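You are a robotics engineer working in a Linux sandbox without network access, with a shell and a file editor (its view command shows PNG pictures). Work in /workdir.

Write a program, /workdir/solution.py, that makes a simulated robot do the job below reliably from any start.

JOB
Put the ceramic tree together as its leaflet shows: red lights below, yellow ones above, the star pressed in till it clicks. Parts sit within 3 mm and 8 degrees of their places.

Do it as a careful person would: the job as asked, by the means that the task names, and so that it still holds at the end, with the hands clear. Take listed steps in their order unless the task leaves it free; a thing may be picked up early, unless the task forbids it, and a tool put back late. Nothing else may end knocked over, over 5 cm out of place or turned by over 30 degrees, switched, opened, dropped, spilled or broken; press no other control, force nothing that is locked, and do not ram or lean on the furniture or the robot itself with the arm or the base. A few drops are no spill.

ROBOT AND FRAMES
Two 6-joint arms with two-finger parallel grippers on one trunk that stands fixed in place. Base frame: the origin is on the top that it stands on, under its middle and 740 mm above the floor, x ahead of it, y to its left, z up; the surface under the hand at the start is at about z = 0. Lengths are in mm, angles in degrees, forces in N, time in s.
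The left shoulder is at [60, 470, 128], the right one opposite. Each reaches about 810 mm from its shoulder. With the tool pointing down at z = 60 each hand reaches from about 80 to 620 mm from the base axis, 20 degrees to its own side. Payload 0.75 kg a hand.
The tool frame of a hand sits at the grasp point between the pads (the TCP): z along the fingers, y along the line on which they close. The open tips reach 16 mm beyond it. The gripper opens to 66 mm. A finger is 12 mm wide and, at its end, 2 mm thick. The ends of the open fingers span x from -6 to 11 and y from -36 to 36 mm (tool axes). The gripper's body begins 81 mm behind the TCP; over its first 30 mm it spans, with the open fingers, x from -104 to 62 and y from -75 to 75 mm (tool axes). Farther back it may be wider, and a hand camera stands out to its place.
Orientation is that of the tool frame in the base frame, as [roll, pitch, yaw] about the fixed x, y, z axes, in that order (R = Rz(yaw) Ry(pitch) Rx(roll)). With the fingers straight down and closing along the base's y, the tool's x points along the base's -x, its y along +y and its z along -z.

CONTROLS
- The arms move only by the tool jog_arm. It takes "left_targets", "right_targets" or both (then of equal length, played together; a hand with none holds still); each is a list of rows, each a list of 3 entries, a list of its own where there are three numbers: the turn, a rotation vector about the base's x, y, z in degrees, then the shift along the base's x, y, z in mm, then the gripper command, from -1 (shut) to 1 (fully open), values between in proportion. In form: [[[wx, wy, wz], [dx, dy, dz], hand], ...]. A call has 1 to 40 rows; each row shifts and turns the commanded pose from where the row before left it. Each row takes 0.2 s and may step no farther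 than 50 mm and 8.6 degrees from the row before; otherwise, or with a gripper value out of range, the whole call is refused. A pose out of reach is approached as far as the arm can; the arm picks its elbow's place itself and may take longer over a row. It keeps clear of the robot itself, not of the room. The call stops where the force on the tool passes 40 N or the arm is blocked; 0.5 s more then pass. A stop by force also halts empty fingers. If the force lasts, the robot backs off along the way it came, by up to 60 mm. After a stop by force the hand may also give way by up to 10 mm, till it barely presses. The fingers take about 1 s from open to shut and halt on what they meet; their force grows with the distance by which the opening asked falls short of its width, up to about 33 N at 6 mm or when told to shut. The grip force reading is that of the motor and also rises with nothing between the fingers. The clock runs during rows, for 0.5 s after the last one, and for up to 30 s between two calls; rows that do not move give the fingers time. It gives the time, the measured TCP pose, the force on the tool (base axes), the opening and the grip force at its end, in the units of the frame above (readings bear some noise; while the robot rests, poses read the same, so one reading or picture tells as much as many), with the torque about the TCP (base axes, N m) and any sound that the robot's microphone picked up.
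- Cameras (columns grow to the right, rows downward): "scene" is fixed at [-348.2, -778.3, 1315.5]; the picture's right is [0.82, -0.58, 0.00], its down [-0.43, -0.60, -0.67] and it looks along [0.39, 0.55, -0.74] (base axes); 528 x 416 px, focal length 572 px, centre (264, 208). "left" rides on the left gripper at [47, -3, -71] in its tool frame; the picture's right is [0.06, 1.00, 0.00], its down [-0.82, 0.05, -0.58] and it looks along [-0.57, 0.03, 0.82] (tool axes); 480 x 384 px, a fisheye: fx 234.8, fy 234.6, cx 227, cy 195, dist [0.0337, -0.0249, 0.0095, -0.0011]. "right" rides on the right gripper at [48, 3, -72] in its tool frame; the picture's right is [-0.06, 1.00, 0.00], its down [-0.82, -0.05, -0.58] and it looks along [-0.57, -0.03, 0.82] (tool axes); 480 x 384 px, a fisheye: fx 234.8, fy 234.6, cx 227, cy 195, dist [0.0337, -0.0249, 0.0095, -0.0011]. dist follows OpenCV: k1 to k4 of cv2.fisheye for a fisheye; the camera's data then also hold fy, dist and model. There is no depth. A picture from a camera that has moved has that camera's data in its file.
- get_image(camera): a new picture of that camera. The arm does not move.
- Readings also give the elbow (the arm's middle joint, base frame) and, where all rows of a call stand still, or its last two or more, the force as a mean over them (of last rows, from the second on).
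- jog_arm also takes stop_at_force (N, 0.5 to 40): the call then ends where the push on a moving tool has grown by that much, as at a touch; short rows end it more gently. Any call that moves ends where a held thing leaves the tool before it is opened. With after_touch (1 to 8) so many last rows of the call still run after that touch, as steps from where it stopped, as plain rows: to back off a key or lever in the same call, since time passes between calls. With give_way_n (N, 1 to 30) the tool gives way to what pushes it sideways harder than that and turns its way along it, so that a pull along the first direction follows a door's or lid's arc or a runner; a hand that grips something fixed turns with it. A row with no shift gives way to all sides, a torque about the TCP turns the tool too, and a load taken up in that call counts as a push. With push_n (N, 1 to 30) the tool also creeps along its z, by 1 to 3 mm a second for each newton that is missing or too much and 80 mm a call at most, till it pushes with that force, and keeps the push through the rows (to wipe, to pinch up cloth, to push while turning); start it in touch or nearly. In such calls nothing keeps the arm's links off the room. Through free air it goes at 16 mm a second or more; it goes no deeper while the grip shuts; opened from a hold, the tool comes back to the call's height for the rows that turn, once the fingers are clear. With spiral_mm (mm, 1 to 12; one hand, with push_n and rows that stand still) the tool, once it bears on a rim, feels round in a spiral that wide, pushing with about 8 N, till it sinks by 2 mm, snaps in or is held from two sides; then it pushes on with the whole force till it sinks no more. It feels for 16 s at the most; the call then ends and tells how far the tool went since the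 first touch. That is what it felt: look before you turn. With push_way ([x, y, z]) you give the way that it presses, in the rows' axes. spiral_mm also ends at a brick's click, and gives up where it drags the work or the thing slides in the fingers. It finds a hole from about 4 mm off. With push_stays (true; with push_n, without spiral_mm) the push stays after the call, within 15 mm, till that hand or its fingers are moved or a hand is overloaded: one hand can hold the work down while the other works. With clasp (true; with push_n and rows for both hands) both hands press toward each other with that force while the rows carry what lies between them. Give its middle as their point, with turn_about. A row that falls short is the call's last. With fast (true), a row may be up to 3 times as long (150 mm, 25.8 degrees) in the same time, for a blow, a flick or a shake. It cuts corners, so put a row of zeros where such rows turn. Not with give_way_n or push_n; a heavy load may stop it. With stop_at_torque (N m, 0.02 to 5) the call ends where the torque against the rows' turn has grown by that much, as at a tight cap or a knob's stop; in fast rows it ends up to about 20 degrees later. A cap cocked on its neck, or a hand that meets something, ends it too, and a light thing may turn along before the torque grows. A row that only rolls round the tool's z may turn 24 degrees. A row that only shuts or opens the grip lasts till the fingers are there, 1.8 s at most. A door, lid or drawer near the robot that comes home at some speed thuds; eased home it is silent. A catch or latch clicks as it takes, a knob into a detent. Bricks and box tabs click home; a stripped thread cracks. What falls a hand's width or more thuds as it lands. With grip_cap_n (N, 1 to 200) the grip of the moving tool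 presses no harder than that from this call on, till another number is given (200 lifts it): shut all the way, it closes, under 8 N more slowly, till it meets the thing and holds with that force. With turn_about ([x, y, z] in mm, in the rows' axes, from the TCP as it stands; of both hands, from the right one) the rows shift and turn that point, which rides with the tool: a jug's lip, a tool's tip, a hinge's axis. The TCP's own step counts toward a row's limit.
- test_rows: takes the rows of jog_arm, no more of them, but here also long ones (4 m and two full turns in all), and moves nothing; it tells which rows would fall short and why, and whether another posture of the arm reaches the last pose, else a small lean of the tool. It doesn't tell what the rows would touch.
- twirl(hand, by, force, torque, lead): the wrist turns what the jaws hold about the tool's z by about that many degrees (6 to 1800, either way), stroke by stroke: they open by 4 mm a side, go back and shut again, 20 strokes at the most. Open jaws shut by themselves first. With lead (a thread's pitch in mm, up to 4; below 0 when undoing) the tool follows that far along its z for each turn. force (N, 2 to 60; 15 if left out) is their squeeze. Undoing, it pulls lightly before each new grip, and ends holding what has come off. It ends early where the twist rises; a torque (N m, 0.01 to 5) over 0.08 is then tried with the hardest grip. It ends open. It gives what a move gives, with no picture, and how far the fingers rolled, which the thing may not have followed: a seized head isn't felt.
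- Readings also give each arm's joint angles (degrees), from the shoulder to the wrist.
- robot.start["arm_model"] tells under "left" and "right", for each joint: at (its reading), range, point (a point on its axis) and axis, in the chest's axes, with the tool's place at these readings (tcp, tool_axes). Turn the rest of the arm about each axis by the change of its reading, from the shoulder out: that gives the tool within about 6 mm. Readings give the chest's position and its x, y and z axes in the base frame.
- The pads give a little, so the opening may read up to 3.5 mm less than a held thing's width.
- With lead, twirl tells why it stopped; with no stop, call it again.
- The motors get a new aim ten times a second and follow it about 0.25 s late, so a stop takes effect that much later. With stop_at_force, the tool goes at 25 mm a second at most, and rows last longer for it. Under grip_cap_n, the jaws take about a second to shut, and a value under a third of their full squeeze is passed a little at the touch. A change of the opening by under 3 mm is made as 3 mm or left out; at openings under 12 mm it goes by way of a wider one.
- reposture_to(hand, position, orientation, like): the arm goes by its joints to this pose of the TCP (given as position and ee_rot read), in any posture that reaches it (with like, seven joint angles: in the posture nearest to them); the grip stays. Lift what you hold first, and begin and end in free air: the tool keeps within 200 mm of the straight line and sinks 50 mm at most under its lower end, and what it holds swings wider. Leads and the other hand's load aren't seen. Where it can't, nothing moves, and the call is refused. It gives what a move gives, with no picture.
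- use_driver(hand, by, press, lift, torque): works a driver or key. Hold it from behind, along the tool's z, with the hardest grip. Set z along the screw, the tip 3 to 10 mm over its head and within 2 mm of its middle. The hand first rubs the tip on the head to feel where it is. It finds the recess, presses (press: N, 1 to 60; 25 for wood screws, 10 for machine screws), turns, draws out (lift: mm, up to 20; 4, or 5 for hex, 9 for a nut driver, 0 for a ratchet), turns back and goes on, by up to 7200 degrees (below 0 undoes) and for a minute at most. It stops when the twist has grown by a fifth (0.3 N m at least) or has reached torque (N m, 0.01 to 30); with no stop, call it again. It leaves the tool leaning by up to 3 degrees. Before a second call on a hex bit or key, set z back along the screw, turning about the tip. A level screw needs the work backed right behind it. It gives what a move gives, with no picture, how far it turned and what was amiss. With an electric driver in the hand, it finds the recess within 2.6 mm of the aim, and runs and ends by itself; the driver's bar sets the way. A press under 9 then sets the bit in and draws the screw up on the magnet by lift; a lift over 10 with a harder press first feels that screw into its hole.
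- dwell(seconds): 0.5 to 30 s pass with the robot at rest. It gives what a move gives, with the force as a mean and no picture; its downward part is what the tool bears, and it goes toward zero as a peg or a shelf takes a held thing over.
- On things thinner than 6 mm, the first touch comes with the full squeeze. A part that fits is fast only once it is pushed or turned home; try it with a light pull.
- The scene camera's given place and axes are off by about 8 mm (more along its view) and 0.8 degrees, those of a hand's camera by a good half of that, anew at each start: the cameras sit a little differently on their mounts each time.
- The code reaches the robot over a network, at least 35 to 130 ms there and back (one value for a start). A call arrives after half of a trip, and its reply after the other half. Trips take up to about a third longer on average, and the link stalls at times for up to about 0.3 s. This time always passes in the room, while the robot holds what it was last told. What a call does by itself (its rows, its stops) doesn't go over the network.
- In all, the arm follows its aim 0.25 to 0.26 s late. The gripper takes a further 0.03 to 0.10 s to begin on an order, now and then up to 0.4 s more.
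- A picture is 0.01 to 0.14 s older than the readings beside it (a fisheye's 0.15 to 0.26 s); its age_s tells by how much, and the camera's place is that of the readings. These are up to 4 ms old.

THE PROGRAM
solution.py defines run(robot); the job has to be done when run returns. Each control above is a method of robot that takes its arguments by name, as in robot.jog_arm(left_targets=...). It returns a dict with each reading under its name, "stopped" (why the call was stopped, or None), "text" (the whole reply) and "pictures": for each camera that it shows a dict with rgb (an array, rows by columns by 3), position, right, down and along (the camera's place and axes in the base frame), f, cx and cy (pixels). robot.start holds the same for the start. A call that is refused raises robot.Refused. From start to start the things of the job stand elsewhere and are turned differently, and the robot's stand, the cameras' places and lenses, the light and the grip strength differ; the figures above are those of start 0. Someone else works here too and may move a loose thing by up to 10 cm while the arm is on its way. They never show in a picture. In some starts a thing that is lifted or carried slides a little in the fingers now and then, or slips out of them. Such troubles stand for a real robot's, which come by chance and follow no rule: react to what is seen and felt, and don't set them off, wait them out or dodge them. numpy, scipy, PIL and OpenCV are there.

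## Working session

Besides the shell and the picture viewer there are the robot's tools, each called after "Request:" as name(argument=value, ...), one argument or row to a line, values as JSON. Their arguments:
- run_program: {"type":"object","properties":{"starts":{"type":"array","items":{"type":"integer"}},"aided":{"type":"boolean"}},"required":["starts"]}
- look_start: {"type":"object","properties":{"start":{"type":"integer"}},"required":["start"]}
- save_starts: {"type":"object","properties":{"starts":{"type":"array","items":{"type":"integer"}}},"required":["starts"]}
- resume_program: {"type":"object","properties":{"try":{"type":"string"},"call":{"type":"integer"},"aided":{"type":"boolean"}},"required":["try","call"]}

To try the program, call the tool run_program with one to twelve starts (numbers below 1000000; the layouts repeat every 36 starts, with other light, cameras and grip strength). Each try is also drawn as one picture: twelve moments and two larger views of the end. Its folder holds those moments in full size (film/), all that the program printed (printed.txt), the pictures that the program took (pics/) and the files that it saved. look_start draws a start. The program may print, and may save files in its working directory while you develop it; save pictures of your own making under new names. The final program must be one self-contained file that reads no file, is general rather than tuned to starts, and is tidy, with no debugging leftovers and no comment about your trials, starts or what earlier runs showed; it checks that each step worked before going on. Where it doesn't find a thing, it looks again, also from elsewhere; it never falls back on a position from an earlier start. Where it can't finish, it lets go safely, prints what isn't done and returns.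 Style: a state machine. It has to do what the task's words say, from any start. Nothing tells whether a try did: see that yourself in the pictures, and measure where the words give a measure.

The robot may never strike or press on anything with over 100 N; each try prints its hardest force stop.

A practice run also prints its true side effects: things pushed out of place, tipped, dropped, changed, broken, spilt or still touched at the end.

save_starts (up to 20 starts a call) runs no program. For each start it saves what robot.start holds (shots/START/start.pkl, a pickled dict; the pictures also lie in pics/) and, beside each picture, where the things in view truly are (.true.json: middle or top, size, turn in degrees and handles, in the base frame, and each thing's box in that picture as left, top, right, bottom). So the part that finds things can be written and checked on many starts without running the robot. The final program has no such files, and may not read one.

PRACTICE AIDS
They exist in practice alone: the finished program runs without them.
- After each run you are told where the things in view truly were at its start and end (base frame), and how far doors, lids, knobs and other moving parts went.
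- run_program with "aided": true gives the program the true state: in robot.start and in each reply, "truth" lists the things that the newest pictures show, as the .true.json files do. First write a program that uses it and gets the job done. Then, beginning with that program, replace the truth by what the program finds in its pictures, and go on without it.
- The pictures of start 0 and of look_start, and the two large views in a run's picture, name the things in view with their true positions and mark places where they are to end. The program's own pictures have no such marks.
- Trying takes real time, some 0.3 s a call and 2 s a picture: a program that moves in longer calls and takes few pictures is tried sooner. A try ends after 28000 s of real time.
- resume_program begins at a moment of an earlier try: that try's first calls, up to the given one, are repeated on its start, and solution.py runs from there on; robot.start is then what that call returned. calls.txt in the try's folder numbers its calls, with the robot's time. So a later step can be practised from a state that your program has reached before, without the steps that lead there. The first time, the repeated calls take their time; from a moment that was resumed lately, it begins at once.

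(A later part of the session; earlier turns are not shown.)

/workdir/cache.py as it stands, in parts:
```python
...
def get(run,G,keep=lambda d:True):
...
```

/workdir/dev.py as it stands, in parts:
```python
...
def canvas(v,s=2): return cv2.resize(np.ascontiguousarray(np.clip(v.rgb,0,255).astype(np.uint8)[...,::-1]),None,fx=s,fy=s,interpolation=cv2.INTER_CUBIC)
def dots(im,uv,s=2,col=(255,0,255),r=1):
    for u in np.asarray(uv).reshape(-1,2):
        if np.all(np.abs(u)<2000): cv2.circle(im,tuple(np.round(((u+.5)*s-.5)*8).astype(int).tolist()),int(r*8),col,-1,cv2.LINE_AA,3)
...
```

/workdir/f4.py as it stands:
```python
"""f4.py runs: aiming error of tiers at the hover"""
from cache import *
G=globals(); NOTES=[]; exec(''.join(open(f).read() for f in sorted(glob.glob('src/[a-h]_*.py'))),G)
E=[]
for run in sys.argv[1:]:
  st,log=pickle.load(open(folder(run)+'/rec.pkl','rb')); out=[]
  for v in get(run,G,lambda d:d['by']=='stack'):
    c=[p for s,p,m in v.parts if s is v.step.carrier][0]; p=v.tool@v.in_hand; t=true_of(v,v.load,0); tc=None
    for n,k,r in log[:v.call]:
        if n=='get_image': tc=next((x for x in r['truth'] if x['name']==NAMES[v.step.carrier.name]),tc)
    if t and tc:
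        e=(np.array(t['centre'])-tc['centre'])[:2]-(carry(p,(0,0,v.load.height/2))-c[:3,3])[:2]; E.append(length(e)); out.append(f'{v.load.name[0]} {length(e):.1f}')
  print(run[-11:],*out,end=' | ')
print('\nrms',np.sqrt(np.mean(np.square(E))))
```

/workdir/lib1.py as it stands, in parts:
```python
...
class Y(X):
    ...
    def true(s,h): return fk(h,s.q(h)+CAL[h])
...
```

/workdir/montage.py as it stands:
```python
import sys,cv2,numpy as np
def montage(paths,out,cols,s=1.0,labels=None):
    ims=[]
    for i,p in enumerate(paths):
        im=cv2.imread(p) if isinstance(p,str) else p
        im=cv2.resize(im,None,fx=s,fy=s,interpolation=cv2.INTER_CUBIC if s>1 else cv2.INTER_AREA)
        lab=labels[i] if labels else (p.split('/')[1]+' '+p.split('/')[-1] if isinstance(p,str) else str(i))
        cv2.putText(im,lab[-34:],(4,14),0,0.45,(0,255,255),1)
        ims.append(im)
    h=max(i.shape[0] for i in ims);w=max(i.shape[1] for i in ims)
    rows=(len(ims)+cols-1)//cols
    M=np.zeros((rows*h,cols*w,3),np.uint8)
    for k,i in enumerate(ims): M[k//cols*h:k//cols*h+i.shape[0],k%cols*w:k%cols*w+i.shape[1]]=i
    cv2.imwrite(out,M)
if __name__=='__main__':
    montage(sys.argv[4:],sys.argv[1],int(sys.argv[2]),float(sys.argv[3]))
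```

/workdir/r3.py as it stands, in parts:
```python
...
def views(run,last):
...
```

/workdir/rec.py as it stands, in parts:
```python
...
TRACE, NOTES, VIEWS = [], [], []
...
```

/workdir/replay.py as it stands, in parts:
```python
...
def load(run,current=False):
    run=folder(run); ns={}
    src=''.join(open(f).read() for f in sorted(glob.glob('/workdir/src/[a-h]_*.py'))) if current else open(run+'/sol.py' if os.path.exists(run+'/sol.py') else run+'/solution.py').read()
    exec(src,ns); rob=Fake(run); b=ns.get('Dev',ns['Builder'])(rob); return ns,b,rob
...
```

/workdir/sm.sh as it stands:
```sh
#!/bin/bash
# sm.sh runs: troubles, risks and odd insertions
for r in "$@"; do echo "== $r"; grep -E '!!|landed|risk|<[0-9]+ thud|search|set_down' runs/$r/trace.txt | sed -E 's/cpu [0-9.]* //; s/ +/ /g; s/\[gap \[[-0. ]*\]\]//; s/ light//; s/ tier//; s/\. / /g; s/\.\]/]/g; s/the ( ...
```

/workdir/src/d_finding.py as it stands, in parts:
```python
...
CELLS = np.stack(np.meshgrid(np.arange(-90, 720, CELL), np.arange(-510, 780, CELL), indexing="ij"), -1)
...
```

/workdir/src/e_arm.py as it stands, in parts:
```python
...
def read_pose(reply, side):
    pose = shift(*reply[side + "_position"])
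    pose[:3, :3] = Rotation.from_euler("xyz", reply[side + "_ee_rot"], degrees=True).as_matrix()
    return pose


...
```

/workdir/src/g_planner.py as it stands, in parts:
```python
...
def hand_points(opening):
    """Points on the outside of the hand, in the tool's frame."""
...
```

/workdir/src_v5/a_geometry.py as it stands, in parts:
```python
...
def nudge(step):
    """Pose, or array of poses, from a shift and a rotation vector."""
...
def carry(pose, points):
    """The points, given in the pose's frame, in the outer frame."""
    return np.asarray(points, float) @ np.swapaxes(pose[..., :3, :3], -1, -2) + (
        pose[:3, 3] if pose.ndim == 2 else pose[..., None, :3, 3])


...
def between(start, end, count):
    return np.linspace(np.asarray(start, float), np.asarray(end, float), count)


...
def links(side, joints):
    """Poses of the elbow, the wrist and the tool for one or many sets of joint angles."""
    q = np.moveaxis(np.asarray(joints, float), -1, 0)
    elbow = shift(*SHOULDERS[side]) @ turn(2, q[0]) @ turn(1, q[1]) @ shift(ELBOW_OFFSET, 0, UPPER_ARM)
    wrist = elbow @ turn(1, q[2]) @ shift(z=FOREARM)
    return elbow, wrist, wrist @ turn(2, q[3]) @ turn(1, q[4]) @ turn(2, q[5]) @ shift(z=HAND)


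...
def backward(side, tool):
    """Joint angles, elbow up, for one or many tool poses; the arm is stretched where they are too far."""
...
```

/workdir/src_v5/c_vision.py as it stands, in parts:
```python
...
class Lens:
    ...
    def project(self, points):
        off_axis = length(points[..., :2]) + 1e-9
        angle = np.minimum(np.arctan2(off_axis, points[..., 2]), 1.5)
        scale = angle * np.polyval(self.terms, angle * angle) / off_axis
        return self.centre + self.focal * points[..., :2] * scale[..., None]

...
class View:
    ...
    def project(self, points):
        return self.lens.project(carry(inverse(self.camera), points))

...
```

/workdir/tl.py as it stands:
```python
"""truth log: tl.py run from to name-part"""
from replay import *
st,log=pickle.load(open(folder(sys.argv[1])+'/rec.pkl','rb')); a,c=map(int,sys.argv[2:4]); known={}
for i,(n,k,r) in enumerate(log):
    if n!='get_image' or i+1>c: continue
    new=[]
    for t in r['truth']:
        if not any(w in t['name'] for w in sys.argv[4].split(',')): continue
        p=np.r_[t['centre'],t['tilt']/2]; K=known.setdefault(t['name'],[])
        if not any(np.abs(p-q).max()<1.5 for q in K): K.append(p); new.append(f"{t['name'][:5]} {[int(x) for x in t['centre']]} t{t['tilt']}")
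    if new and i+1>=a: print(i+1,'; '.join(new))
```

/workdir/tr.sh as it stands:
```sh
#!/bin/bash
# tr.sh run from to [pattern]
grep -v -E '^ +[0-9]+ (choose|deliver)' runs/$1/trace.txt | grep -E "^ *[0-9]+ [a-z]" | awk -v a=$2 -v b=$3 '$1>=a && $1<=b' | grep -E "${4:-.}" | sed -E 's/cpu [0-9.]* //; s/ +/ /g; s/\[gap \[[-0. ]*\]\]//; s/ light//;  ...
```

```bash
cd /workdir; export OMP_NUM_THREADS=1 OPENBLAS_NUM_THREADS=1; for s in 31 32 35 30; do ./sm.sh 029_start$s | grep -v "search" | cut -c1-150 | head -24; python3 tl.py 029_start$s 400 800 small,star | tr '\n' '|'; echo; done;  python3 f4.py 029_start31 029_start32 029_start35 029_start30
```

```text
== 029_start31
 230 stack medium left cost 0.0 at [443 129 177] <229 thud> !! dev drop 158 off, z 111
 235 inspect medium left cost 1.0 at [517 192 113] [landed 157 off, z -0 lean 0 ]
 267 stack medium left cost 1.0 at [375 268 194] [risk 28]
 438 stack small left cost 0.0 at [163 295 208] <437 thud> !! dev drop 208 off, z 144
 443 inspect small left cost 1.0 at [129 342 100] [landed 214 off, z -1 lean 0 ]
 493 insert star left cost 0.7 at [126 231 225] <492 thud, thud> !! dev drop 217 off, z 212
0.4:1.0/1.1 0.4:1.0/1.1 0.6:1.2/1.0 0.8:1.3/1.0 0.4:1.0/1.5 1.1:1.4/1.6 0.8:1.3/1.2 1.1:1.4/1.3 
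434 small [423, 481, 72] t0|443 small [164, 301, 30] t0|456 small [164, 300, 75] t1|458 small [320, 66, 150] t14|460 small [375, 268, 210] t1|476 small [376, 268, 162] t0|490 star [141, 229, 51] t94|498 star [-52, 347, 4] t90|
== 029_start32
 41 grasp large left cost 0.0 at [307 472 113] !! row 5 (left hand): the held thing lef
 46 inspect large left cost 1.0 at [265 411 144] [landed 336 off, z -0 lean 0 ]
 283 stack medium left cost 0.3 at [232 314 170] !! dev drop 195 off, z 108
 288 inspect medium left cost 1.0 at [243 423 99] [landed 194 off, z 0 lean 0 ]
 302 stack medium left cost 1.0 at [222 337 173] !! row 7 (left hand): the held thing lef
 307 inspect medium left cost 2.0 at [191 284 120] [landed 199 off, z 0 lean 0 ]
 525 stack small left cost 0.0 at [161 -21 214] <524 thud> !! dev drop 189 off, z 150
 530 inspect small left cost 1.0 at [127 -74 88] [landed 191 off, z -0 lean 0 ]
 546 stack small left cost 1.0 at [239 126 265] <545 thud> !! dev drop 17 off, z 199
 561 inspect small left cost 1.0 at [223 48 334] [landed 17 off, z 132 lean 0 LOST]
1.1:1.4/1.2 1.6:1.5/0.8 1.1:1.4/0.2 1.1:1.4/1.0 1.1:1.4/1.3 1.1:1.4/0.8 1.2:1.4/1.5 0.8:1.3/0.9 
522 small [448, 262, 72] t0|530 small [154, -22, 30] t0|543 small [155, -23, 73] t0|551 small [134, -22, 22] t118|
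== 029_start35
 56 set_down large left cost 6.3 at [150 -31 68] 
 283 stack medium right cost 0.9 at [247 -40 150] !! dev drop 180 off, z 84
 288 inspect medium right cost 1.0 at [152 -13 110] [landed 182 off, z 12 lean 11 ]
 292 inspect medium left cost 1.0 at [310 -12 116] [landed 182 off, z 13 lean 11 ]
 311 stack medium left cost 1.0 at [178 224 174] <310 thud> !! dev drop 159 off, z 109
 316 inspect medium left cost 2.0 at [ 83 263 104] [landed 159 off, z 1 lean 0 ]
 529 stack small left cost 0.0 at [266 133 249] <528 thud> !! dev drop 38 off, z 183
 544 inspect small left cost 0.0 at [ 90 198 265] [landed 37 off, z 133 lean 0 LOST]
0.4:1.0/0.0 0.6:1.2/0.7 1.0:1.4/1.0 1.1:1.4/0.4 1.0:1.4/1.5 1.4:1.5/1.4 1.1:1.4/1.3 1.5:1.5/1.3 
523 small [465, 269, 70] t0|526 small [113, 195, 128] t0|534 small [212, 202, 22] t118|
== 029_start30
 133 insert red left cost 4.0 at [291 156 87] [in 1.2 -0.5] [in 4.2 -3.2] [farther -0.9] !! the stem missed the socket
 246 stack medium left cost 0.1 at [309 31 210] <245 thud> !! dev drop 189 off, z 142
 251 inspect medium left cost 1.0 at [209 40 110] [landed 184 off, z 16 lean 0 ]
 269 stack medium left cost 1.0 at [233 206 198] !! dev drop 1 off, z 132
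 274 inspect medium left cost 1.0 at [259 302 194] [landed 2 off, z 87 lean 0 ]
 392 grasp yellow left cost 16.2 at [264 101 60] [risk 24] !! the yellow light is not where it was
 396 inspect yellow left cost 29.4 at [274 40 78] [landed 80 off, z 5 lean 89 ]
 399 grasp yellow left cost 29.4 at [261 103 63] [risk 23] !! the yellow light is not where it was
 403 inspect yellow left cost 32.6 at [273 41 77] [landed 80 off, z 5 lean 89 ]
 405 grasp yellow left cost 32.6 at [263 102 63] [risk 26] !! the yellow light is not where it was
 411 inspect yellow right cost 34.0 at [265 94 74] [landed 81 off, z 5 lean 88 ]
 413 grasp yellow right cost 34.0 at [260 105 64] [risk 23] !! the yellow light is not where it was
 419 inspect yellow left cost 44.0 at [272 45 78] [landed 116 off, z 5 lean 89 ]
 423 inspect yellow right cost 47.8 at [331 61 74] [landed 116 off, z 5 lean 90 ]
 437 grasp yellow right cost 47.8 at [260 103 58] [risk 38]
 451 set_down yellow right cost 47.8 at [182 -62 58] [risk 139]
 455 inspect yellow left cost 6.7 at [146 -26 65] [landed 279 off, z 5 lean 88 ]
 515 stack small left cost 0.0 at [291 64 162] !! dev drop 157 off, z 95
 520 inspect small left cost 1.0 at [273 -16 83] [landed 157 off, z 16 lean 1 ]
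 536 stack small left cost 1.0 at [314 110 260] <535 thud> !! dev drop 123 off, z 195
 550 inspect small left cost 1.0 at [203 -70 94] [landed 122 off, z 0 lean 0 LOST]
 569 grasp small right cost 6.2 at [363 -20 104] [risk 22] !! the small tier is not where it was
 584 inspect small right cost 7.3 at [154 24 136] [landed 206 off, z 27 lean 62 ]
512 small [488, 281, 74] t0|520 small [290, 56, 46] t0|533 small [289, 56, 90] t0|541 small [364, 18, 22] t118|
029_start31 l 1.7 m 2.2 s 0.9 | 029_start32 l 0.5 m 1.4 | 029_start35 l 0.7 m 1.2 | 029_start30 l 0.8 | 
rms 1.272398700300223
```

```bash
cd /workdir; export OMP_NUM_THREADS=1 OPENBLAS_NUM_THREADS=1; ./tr.sh 029_start35 529 700; n=$(grep -n "force on the tool" runs/029_start35/calls.txt | head -1); echo "$n" | cut -c1-200; cat b2.py; sed -n 1,13p src/a_geometry.py; sed -n 94,137p src/a_geometry.py
```

```text
 529 stack small left cost 0.0 at [266. 133. 249.] <528 thud> !! dev drop 38 off, z 183
 532 recover small left cost 0.0 at [266. 132. 279.] 
 544 inspect small left cost 0.0 at [ 90. 198. 265.] [landed 37 off, z 133 lean 0 LOST]
 581 search small left cost 0.0 at [250. 481. 191.] !! the left arm stopped: stopped in row 27 (left hand): the force on the 
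 583 recover small left cost 0.0 at [251. 481. 218.] 
 591 search small left cost 0.0 at [127. 100. 201.] 
 603 inspect small left cost 0.1 at [378. 256. 154.] 
 640 search small right cost 0.1 at [ 427. -302. 144.] !! found no small tier
 642 recover small right cost 0.1 at [ 428. -301. 175.] 
 681 search small right cost 0.1 at [ 184. -312. 162.] !! found no small tier
 683 recover small right cost 0.1 at [ 184. -310. 191.] 
 683 give_up small right cost 0.1 at [ 184. -310. 191.] 
 685 finish small right cost 0.1 at [ 302. -499. 309.] 

"""b2.py run last: what makes the risky ways risky"""
from replay import *
import io,contextlib
run,call=sys.argv[1],int(sys.argv[2])
ns,b,rob=load(run); globals().update({k:v for k,v in ns.items() if k[0]!='_' and k not in('run',)}); rob.stop=call+1
old=b.travel
def travel(tool):
    arm=b.arm; P=b.planner(); NOTES.clear(); path=P.way(arm,tool)
    if NOTES:
        pts=loaded_hand_points(arm); print(rob.i,NOTES,arm.side,arm.load and arm.load.shape.name,len(path),file=sys.stderr)
        for j,q in enumerate(np.r_[[arm.joints],path]):
            c=P.crowding(arm,q[None],pts,12)[0]
            if c>1.5:
                T=arm.tool_at(q); W=carry(T,pts); H=P.maps[...,0][cell_of(W)]; gap=W[:,2]-H+1000*(H==0)*(W[:,2]>12); k=gap.argmin()
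                print('  ',j,T[:3,3].round(),'tilt',round(180-lean(T)),'c',c.round(),'min gap',gap[k].round(),'at',W[k].round(),'pt',pts[k].round(),file=sys.stderr)
    old(tool)
b.travel=travel
with contextlib.redirect_stdout(io.StringIO()): play(b)
"""Put the ceramic tree together: large tier, red lights, medium tier, yellow lights, small tier, star.

Lengths are in mm and angles in degrees. A pose is a 4 x 4 matrix in the base frame unless its
name says otherwise. A part's own frame has its origin under its middle and z along its axis.
"""
from typing import NamedTuple

import cv2
import numpy as np
from scipy.ndimage import gaussian_filter1d, median_filter
from scipy.spatial.transform import Rotation


def hand_down(yaw, tilt=0.0):
    """Tool pointing down, its camera looking toward yaw; a tilt lowers the camera's side."""
    return turn(2, yaw) @ turn(1, 180 - np.asarray(tilt, float))


# -------------------------------------------------------------------------------- kinematics

SHOULDERS = {"left": np.array([60.0, 470.0, 128.3]), "right": np.array([60.0, -470.0, 128.3])}
ELBOW_OFFSET, UPPER_ARM, FOREARM, HAND = 60.0, 300.0, 300.0, 200.0
JOINT_MIN = np.array([-150, -60, 30, -125, 14, -168])
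JOINT_MAX = np.array([150, 67, 168, 125, 120, 168])


def links(side, joints):
    """Poses of the elbow, the wrist and the tool for one or many sets of joint angles."""
    q = np.moveaxis(np.asarray(joints, float), -1, 0)
    elbow = shift(*SHOULDERS[side]) @ turn(2, q[0]) @ turn(1, q[1]) @ shift(ELBOW_OFFSET, 0, UPPER_ARM)
    wrist = elbow @ turn(1, q[2]) @ shift(z=FOREARM)
    return elbow, wrist, wrist @ turn(2, q[3]) @ turn(1, q[4]) @ turn(2, q[5]) @ shift(z=HAND)


def forward(side, joints):
    return links(side, joints)[2]


def backward(side, tool):
    """Joint angles, elbow up, for one or many tool poses; the arm is stretched where they are too far."""
    x, y, z = np.moveaxis(tool[..., :3, 3] - HAND * tool[..., :3, 2] - SHOULDERS[side], -1, 0)
    upper, bend = np.hypot(ELBOW_OFFSET, UPPER_ARM), np.arctan2(ELBOW_OFFSET, UPPER_ARM)
    cosine = (x * x + y * y + z * z - upper ** 2 - FOREARM ** 2) / (2 * upper * FOREARM)
    fold = np.arccos(np.clip(cosine, -1, 1))
    rise = np.arctan2(np.hypot(x, y), z) - np.arctan2(FOREARM * np.sin(fold), upper + FOREARM * np.cos(fold))
    q1, q2, q3 = np.degrees([np.arctan2(y, x), rise - bend, fold + bend])
    rest = turn(1, -q2 - q3) @ turn(2, -q1) @ tool
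    wrist = np.degrees([np.arctan2(rest[..., 1, 2], rest[..., 0, 2]),
                        np.arccos(np.clip(rest[..., 2, 2], -1, 1)),
                        np.arctan2(rest[..., 2, 1], -rest[..., 2, 0])])
    return np.stack([q1, q2, q3, *wrist], -1)


def strain(joints):
    """A cost for coming near the joints' limits; it is infinite beyond them."""
    margin = np.minimum(joints - JOINT_MIN, JOINT_MAX - joints)
    return np.where(margin.min(-1) < 0, np.inf, np.square(np.maximum(1 - margin / 15, 0)).sum(-1))
```

```bash
cd /workdir; export OMP_NUM_THREADS=1 OPENBLAS_NUM_THREADS=1; python3 - <<'E'
from replay import *
G={'NOTES':[]}; exec(''.join(open(f).read() for f in sorted(glob.glob('src/[a-h]_*.py'))),G); globals().update({k:v for k,v in G.items() if k[0]!='_'})
st,log=pickle.load(open('runs/029_start35/rec.pkl','rb'))
for i in range(576,583):
    n,k,r=log[i]
    if n=='jog_arm': print(i+1,len(k['left_targets']),r['left_position'],r['left_ee_rot'],r['left_joint angles'],r['left_elbow'],r['left_wrist_force'],r['stopped'] and r['stopped'][:30])
prev=[x for x in log[:580] if x[0]=='jog_arm'][-1][2]; T=read_pose(prev,'left')
for j,(w,d,g) in enumerate(log[580][1]['left_targets']):
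    T=np.c_[(nudge(np.r_[0,0,0,w])@T)[:,:3],T[:,3]+np.r_[d,0]]; q=backward('left',T)
    if j>=16 and j%2==0:
        e,wr,_=links('left',q); P=carry(T,hand_points(66)); print(j+1,T[:3,3].round(),q.round(),'elbow',e[:3,3].round(),'wrist',wr[:3,3].round(),'ymax',P[:,1].max().round())
E
```

```text
577 7 [310.3, 481.4, 171.5] [-176.9, -1.7, -156.0] [-5.4, -19.0, 0.0, 120.6, 3.5, 79.1, 18.0] [19.0, 466.1, 431.2] [3.6, 0.1, 0.2] None
579 6 [350.0, 500.0, 127.7] [-176.8, -1.3, -165.3] [-8.2, -8.6, 0.0, 119.4, 3.5, 70.2, 5.3] [74.1, 472.0, 433.9] [-4.7, -0.9, -0.6] None
581 33 [249.0, 473.5, 190.9] [-174.9, -1.0, -97.1] [-3.1, -35.9, 0.0, 129.0, 2.0, 82.1, 79.6] [-67.0, 463.0, 406.1] [-0.7, -0.3, 1.5] stopped in row 27 (left hand):
582 4 [250.2, 472.7, 218.5] [-175.7, -1.7, -97.3] [-3.5, -35.0, 0.0, 123.2, 2.5, 88.0, 79.3] [-63.0, 463.1, 407.8] [-1.6, 0.9, -2.9] None
583 3 [250.3, 472.7, 218.7] [-175.7, -1.7, -97.3] [-3.4, -35.0, 0.0, 123.1, 2.5, 88.0, 79.3] [-63.0, 463.1, 407.8] [-1.3, 0.0, -3.0] None
17 [297. 465. 223.] [  5. -28. 118.  -7.  83. -49.] elbow [-28. 463. 421.] wrist [271. 487. 420.] ymax 605.0
19 [278. 465. 217.] [  5. -31. 121.  -7.  84. -59.] elbow [-44. 461. 416.] wrist [255. 487. 415.] ymax 602.0
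21 [261. 464. 212.] [  5. -34. 124.  -7.  84. -69.] elbow [-58. 460. 410.] wrist [241. 486. 410.] ymax 596.0
23 [247. 464. 207.] [  5. -37. 127.  -6.  85. -76.] elbow [-70. 459. 405.] wrist [229. 485. 405.] ymax 589.0
25 [240. 472. 176.] [  6. -35. 131.  -5.  82. -80.] elbow [-63. 456. 408.] wrist [233. 490. 375.] ymax 589.0
27 [231. 477. 156.] [  8. -35. 135.  -4.  80. -83.] elbow [-61. 454. 409.] wrist [231. 493. 355.] ymax 591.0
29 [230. 481. 139.] [  8. -34. 138.  -4.  77. -84.] elbow [-56. 453. 411.] wrist [232. 495. 338.] ymax 596.0
31 [229. 483. 125.] [  9. -33. 140.  -4.  74. -85.] elbow [-51. 453. 413.] wrist [232. 496. 324.] ymax 601.0
33 [229. 483. 125.] [  9. -33. 140.  -4.  74. -85.] elbow [-51. 453. 413.] wrist [232. 496. 324.] ymax 601.0
```

```bash
cd /workdir; export OMP_NUM_THREADS=1 OPENBLAS_NUM_THREADS=1; python3 - <<'E'
from cache import *
G=globals(); NOTES=[]; exec(''.join(open(f).read() for f in sorted(glob.glob('src/[a-h]_*.py'))),G)
ims=[];L=[]
for v in get('029_start35',G,lambda d:d['call'] in (576,578,580,585)):
    im=canvas(v,1)
    for y,c in ((575,(0,0,255)),(625,(255,0,0))): dots(im,v.project(between((-50,y,0),(700,y,0),60)),1,c)
    ims.append(im); L.append(str(v.call))
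st,log=pickle.load(open('runs/029_start35/rec.pkl','rb'))
ims.append(cv2.resize(np.asarray(st['pictures']['scene']['rgb'])[...,::-1],(480,384))); L.append('scene')
ims.append(cv2.resize(cv2.imread(sorted(glob.glob('runs/029_start35/film/*'))[9]),(480,384))); L.append('film')
montage(ims,'tmp/a.png',3,1,L); print(log[580][2]['text'][:900])
E
```

```text
clock: 1060.2
left_position: [249.0, 473.5, 190.9]
left_ee_rot: [-174.9, -1.0, -97.1]
left_wrist_force: [-0.7, -0.3, 1.5]
left_moment: [0.53, -0.21, 0.01]
left_opening: 66.0
left_finger_force: 0.0
left_joint angles: [-3.1, -35.9, 0.0, 129.0, 2.0, 82.1, 79.6]
left_elbow: [-67.0, 463.0, 406.1]
right_position: [295.2, -499.7, 309.8]
right_ee_rot: [179.8, 6.7, -178.0]
right_wrist_force: [1.7, 0.3, 2.2]
right_moment: [0.01, 0.1, 0.0]
right_opening: 65.7
right_finger_force: 0.0
right_joint angles: [-8.4, -25.2, 0.0, 99.1, 1.4, 99.6, -10.1]
right_elbow: [-12.9, -458.9, 424.8]
left joints allow a turn about the tool's z of: [250.0, -90.0]
chest position: [-0.0, -0.0, 128.1]
chest axes: [[1.0, 0.0, 0.0], [0.0, 1.0, 0.0001], [0.0, -0.0001, 1.0]]
stops so far: 1, the hardest at 46 N
stopped in row 27 (left hand): the force on the tool passed its limit at 46 N (the readings are from after the stop);
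```

View /workdir/tmp/a.png

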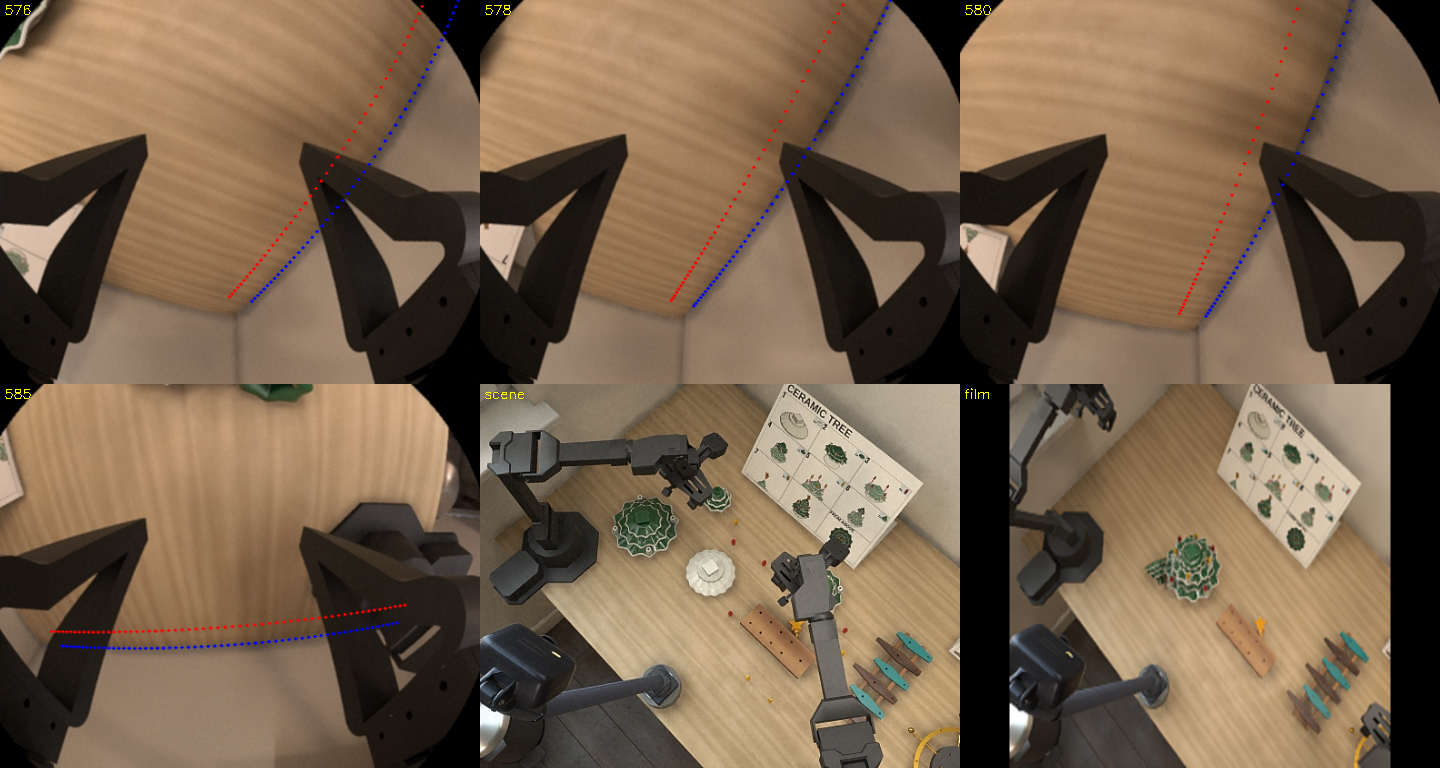

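```bash
cd /workdir; export OMP_NUM_THREADS=1 OPENBLAS_NUM_THREADS=1; python3 - <<'E'
from cache import *
G=globals(); NOTES=[]; exec(''.join(open(f).read() for f in sorted(glob.glob('src/[a-h]_*.py'))),G)
ims=[];L=[]
for s in (35,3,8):
  st=pickle.load(open(f'shots/{s}/start.pkl','rb')); p=st['pictures']['scene']; R=np.c_[p['right'],p['down'],p['along']]
  def pr(P):
    q=(P-p['position'])@R; return q[:,:2]/q[:,2:]*p['f']+[p['cx']-.5,p['cy']-.5]
  for side in ('left','right'):
    T=read_pose(st,side); im=cv2.resize(np.clip(np.asarray(p['rgb'])[...,::-1]*2.0,0,255).astype(np.uint8),None,fx=3,fy=3,interpolation=cv2.INTER_CUBIC)
    for z,c in ((0,(255,255,255)),(-81,(0,0,255)),(-111,(0,255,0)),(-141,(255,100,0)),(-200,(0,255,255))):
        dots(im,pr(carry(T,[(x,0,z) for x in (60,0,-50,-100,-125,-150)])),3,c,2)
    u=(pr(carry(T,[(-40,0,-100)]))[0]*3).astype(int); u=np.maximum(u,200); ims.append(im[u[1]-200:u[1]+200,u[0]-200:u[0]+200]); L.append(f'{s} {side}')
montage(ims,'tmp/a.png',3,1,L)
E
```

```text
(no output)
```

View /workdir/tmp/a.png

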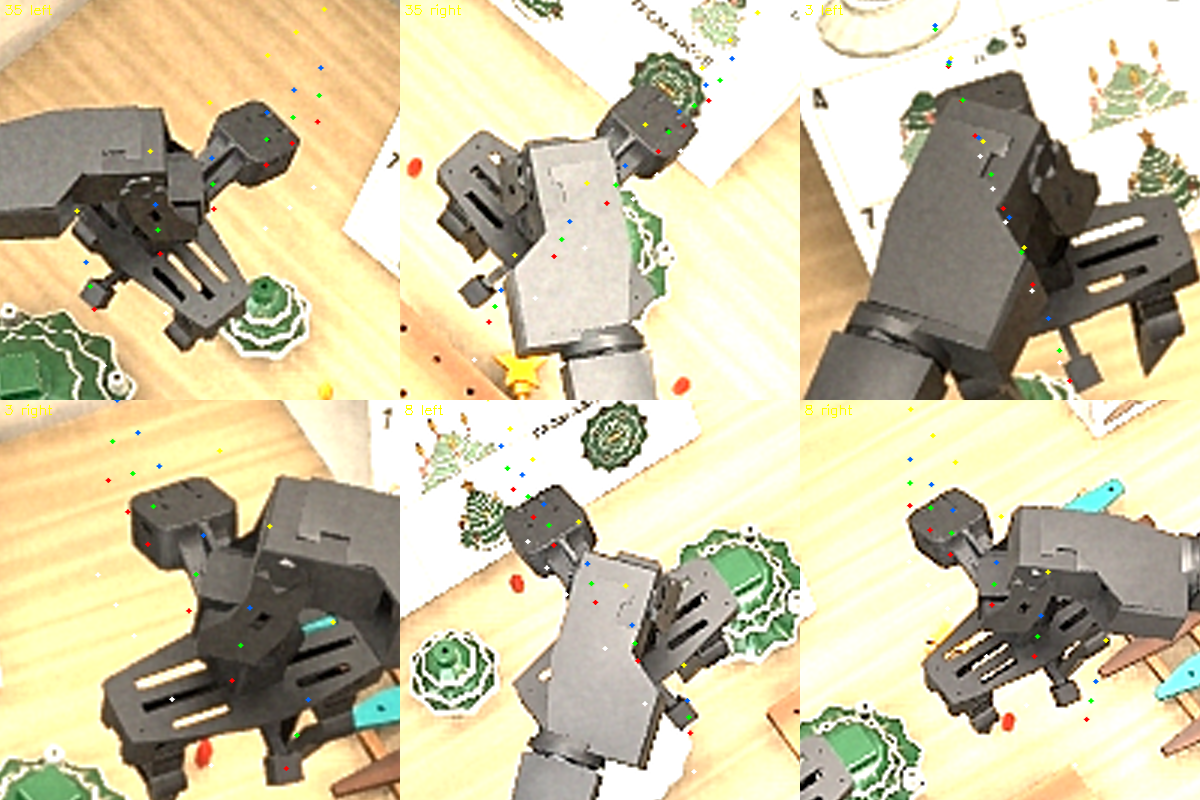

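```bash
cd /workdir; export OMP_NUM_THREADS=1 OPENBLAS_NUM_THREADS=1; python3 - <<'E'
from cache import *
ims=[];L=[]
for s in range(36):
  st=pickle.load(open(f'shots/{s}/start.pkl','rb')); p=st['pictures']['scene']
  ims.append(np.ascontiguousarray(np.asarray(p['rgb'])[...,::-1][:312:2,:330:2])); L.append(str(s))
montage(ims,'tmp/a.png',9,1,L)
E
```

```text
(no output)
```

View /workdir/tmp/a.png

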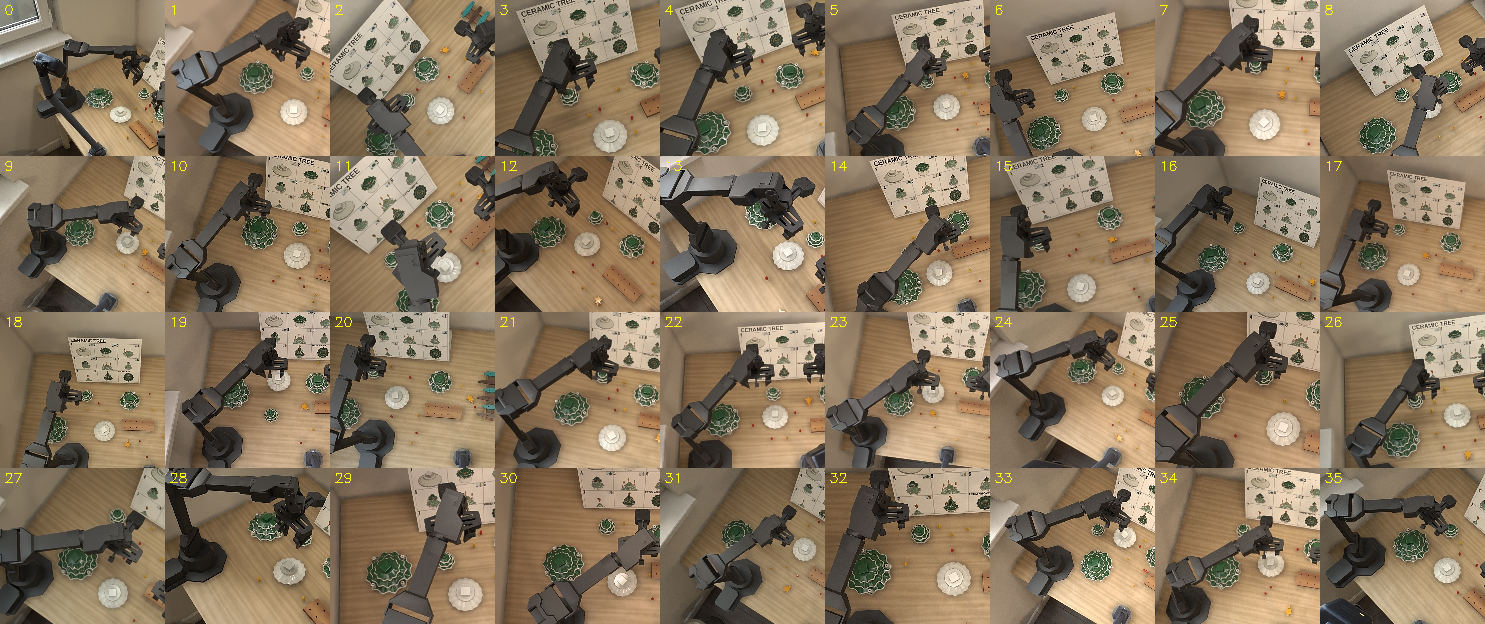

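```bash
cd /workdir; export OMP_NUM_THREADS=1 OPENBLAS_NUM_THREADS=1; python3 - <<'E'
from cache import *
ims=[];L=[]
for s in (0,35,9,33,31,1):
  st=pickle.load(open(f'shots/{s}/start.pkl','rb')); p=st['pictures']['scene']
  im=cv2.resize(np.ascontiguousarray(np.asarray(p['rgb'])[...,::-1][:160,:200]),None,fx=2.5,fy=2.5,interpolation=cv2.INTER_CUBIC)
  ims.append(im); L.append(str(s))
  T=json.load(open(glob.glob(f'shots/{s}/pics/*scene*.true.json')[0])) if (json:=__import__('json')) else 0
  T=T if isinstance(T,list) else T.get('things',T)
  print(s,np.round(p['position']),[(t['name'],t['centre']) for t in T if t['name'] in('peg block',)])
montage(ims,'tmp/a.png',3,1,L)
E
```

```text
0 [-348. -778. 1316.] [('peg block', [290.0, -25.0, 8.0])]
35 [ -35. -232. 1304.] [('peg block', [290.0, -125.0, 8.0])]
9 [  90. -111. 1065.] [('peg block', [290.0, -125.0, 8.0])]
33 [  25.   -7. 1033.] [('peg block', [234.0, -122.0, 8.0])]
31 [  83.  167. 1234.] []
1 [-22.  59. 998.] [('peg block', [290.0, -25.0, 8.0])]
```

View /workdir/tmp/a.png

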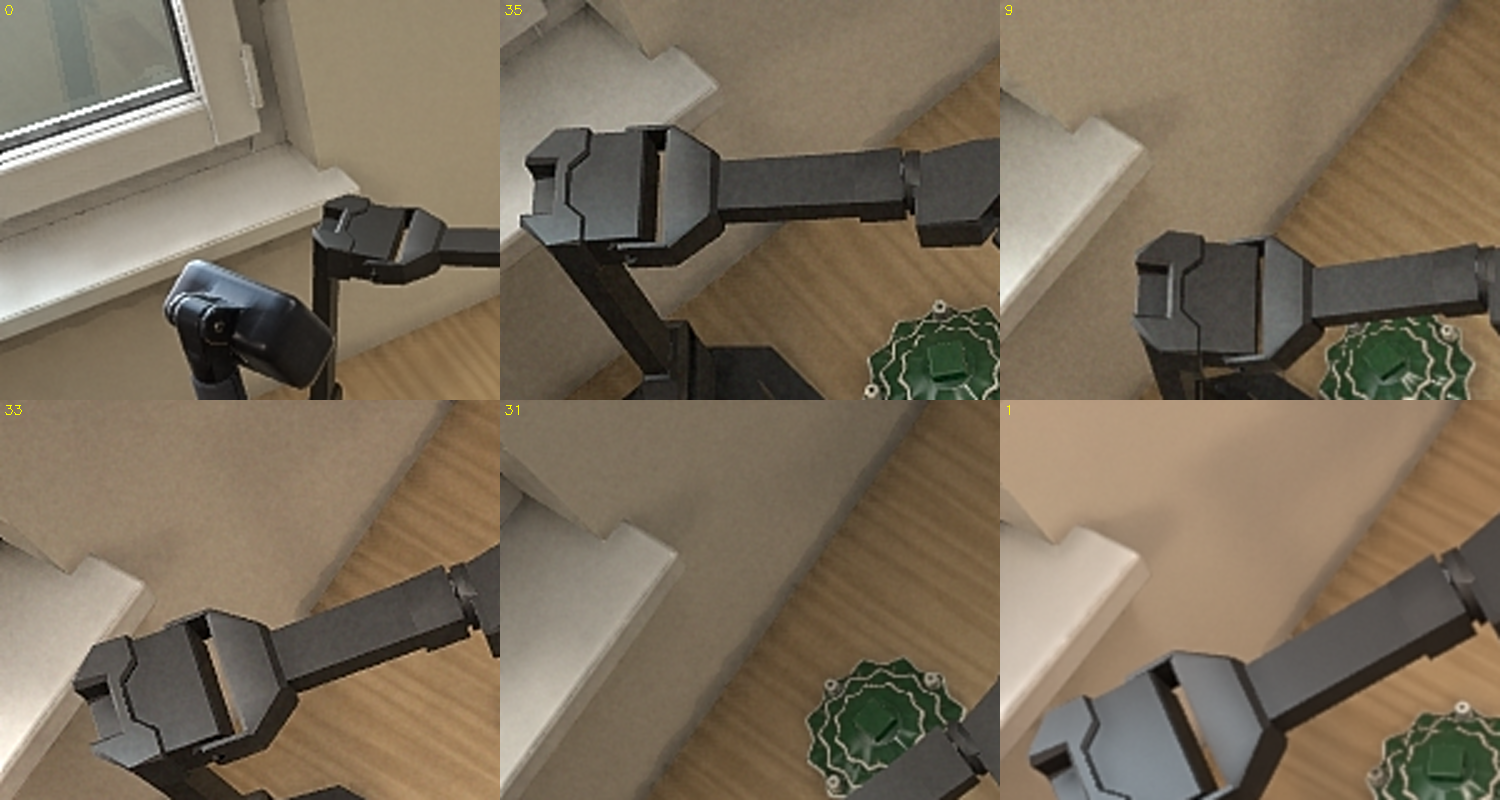

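```bash
cd /workdir; python3 - <<'E'
import pickle,numpy as np
for s,w,o,i in ((0,730,(358,187),(334,167)),(35,630,(216,87),(175,46)),(9,630,(145,148),(97,115)),(33,630,(146,188),(92,154)),(31,830,(177,153),(122,120)),(1,730,(142,158),(78,126))):
  p=pickle.load(open(f'shots/{s}/start.pkl','rb'))['pictures']['scene']; R=np.c_[p['right'],p['down'],p['along']]; c=np.array(p['position'])
  ray=lambda u:R@np.r_[(np.array(u)/2.5-[p['cx'],p['cy']])/p['f'],1]
  a=c+ray(i)*(w-c[1])/ray(i)[1]; b=c+ray(o)*(a[2]-c[2])/ray(o)[2]; print(s,a.round(),b.round())
E
```

```text
0 [214. 730. 267.] [219. 673. 267.]
35 [242. 630. 308.] [240. 572. 308.]
9 [262. 630. 287.] [260. 571. 287.]
33 [178. 630. 319.] [175. 572. 319.]
31 [251. 830. 302.] [251. 771. 302.]
1 [251. 730. 309.] [251. 667. 309.]
```

```bash
cd /workdir; export OMP_NUM_THREADS=1 OPENBLAS_NUM_THREADS=1; cat > f6.py <<'E'
from cache import *
G=globals(); NOTES=[]; exec(''.join(open(f).read() for f in sorted(glob.glob('src/[a-h]_*.py'))),G)
seen=set()
for run in sorted(glob.glob('runs/02[0-9]_*'),reverse=True):
  s=run.split('start')[1]
  if s in seen or not os.path.exists(run+'/views.pkl'): continue
  D=pickle.load(open(run+'/views.pkl','rb'))
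  if 'room' not in D: continue
  seen.add(s)
  st,log=pickle.load(open(run+'/rec.pkl','rb')); T={}
  for r in [st]+[x[2] for x in log[:40] if x[0]=='get_image']:
    for t in r.get('truth') or []: T.setdefault(t['name'],t['centre'])
  wall=T['clock back'][1]+1260 if 'clock back' in T else np.nan
  bare=D['room'][0]; x,y=np.moveaxis(CELLS,-1,0)
  ext=np.where(bare,y,0).max(1)[(CELLS[:,0,0]>200)&(CELLS[:,0,0]<480)]
  print(s,'wall',wall,'large',T['large tree tier'][:2],'ext',np.percentile(ext,[10,50,90]),end=' | ' if len(seen)%2 else '\n')
E
python3 f6.py
```

```text
35 wall 630.0 large [264.0, 351.0] ext [777. 777. 777.] | 32 wall 680.0 large [312.0, 468.0] ext [669. 714. 777.]
31 wall 830.0 large [245.0, 630.0] ext [777. 777. 777.] | 30 wall 730.0 large [311.0, 472.0] ext [720. 720. 720.]
26 wall 630.0 large [266.0, 359.0] ext [777. 777. 777.] | 24 wall 630.0 large [372.0, 428.0] ext [768. 777. 777.]
11 wall 780.0 large [267.0, 445.0] ext [765. 765. 765.] | 28 wall 680.0 large [395.0, 459.0] ext [672. 672. 672.]
23 wall 630.0 large [272.0, 329.0] ext [730.2 777.  777. ] | 18 wall 830.0 large [244.0, 608.0] ext [777. 777. 777.]
15 wall 780.0 large [267.0, 540.0] ext [768. 768. 768.] | 8 wall 680.0 large [396.0, 434.0] ext [666.  666.  758.4]
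6 wall 780.0 large [280.0, 537.0] ext [768. 771. 771.] | 20 wall 880.0 large [183.0, 657.0] ext [777. 777. 777.]
19 wall 630.0 large [358.0, 445.0] ext [615. 777. 777.] | 12 wall 730.0 large [236.0, 443.0] ext [717. 717. 717.]
3 wall 630.0 large [298.0, 428.0] ext [618. 777. 777.] | 21 wall 680.0 large [290.0, 369.0] ext [669.  672.  736.8]
13 wall 730.0 large [351.0, 490.0] ext [714. 717. 717.] | 27 wall 630.0 large [232.0, 330.0] ext [624. 777. 777.]
17 wall 780.0 large [293.0, 536.0] ext [768. 768. 768.] | 14 wall 630.0 large [197.0, 263.0] ext [621. 777. 777.]
10 wall 680.0 large [365.0, 350.0] ext [672. 672. 672.] | Traceback (most recent call last):
  File "/workdir/f6.py", line 16, in <module>
    print(s,'wall',wall,'large',T['large tree tier'][:2],'ext',np.percentile(ext,[10,50,90]),end=' | ' if len(seen)%2 else '\n')
                                ~^^^^^^^^^^^^^^^^^^^
KeyError: 'large tree tier'
```

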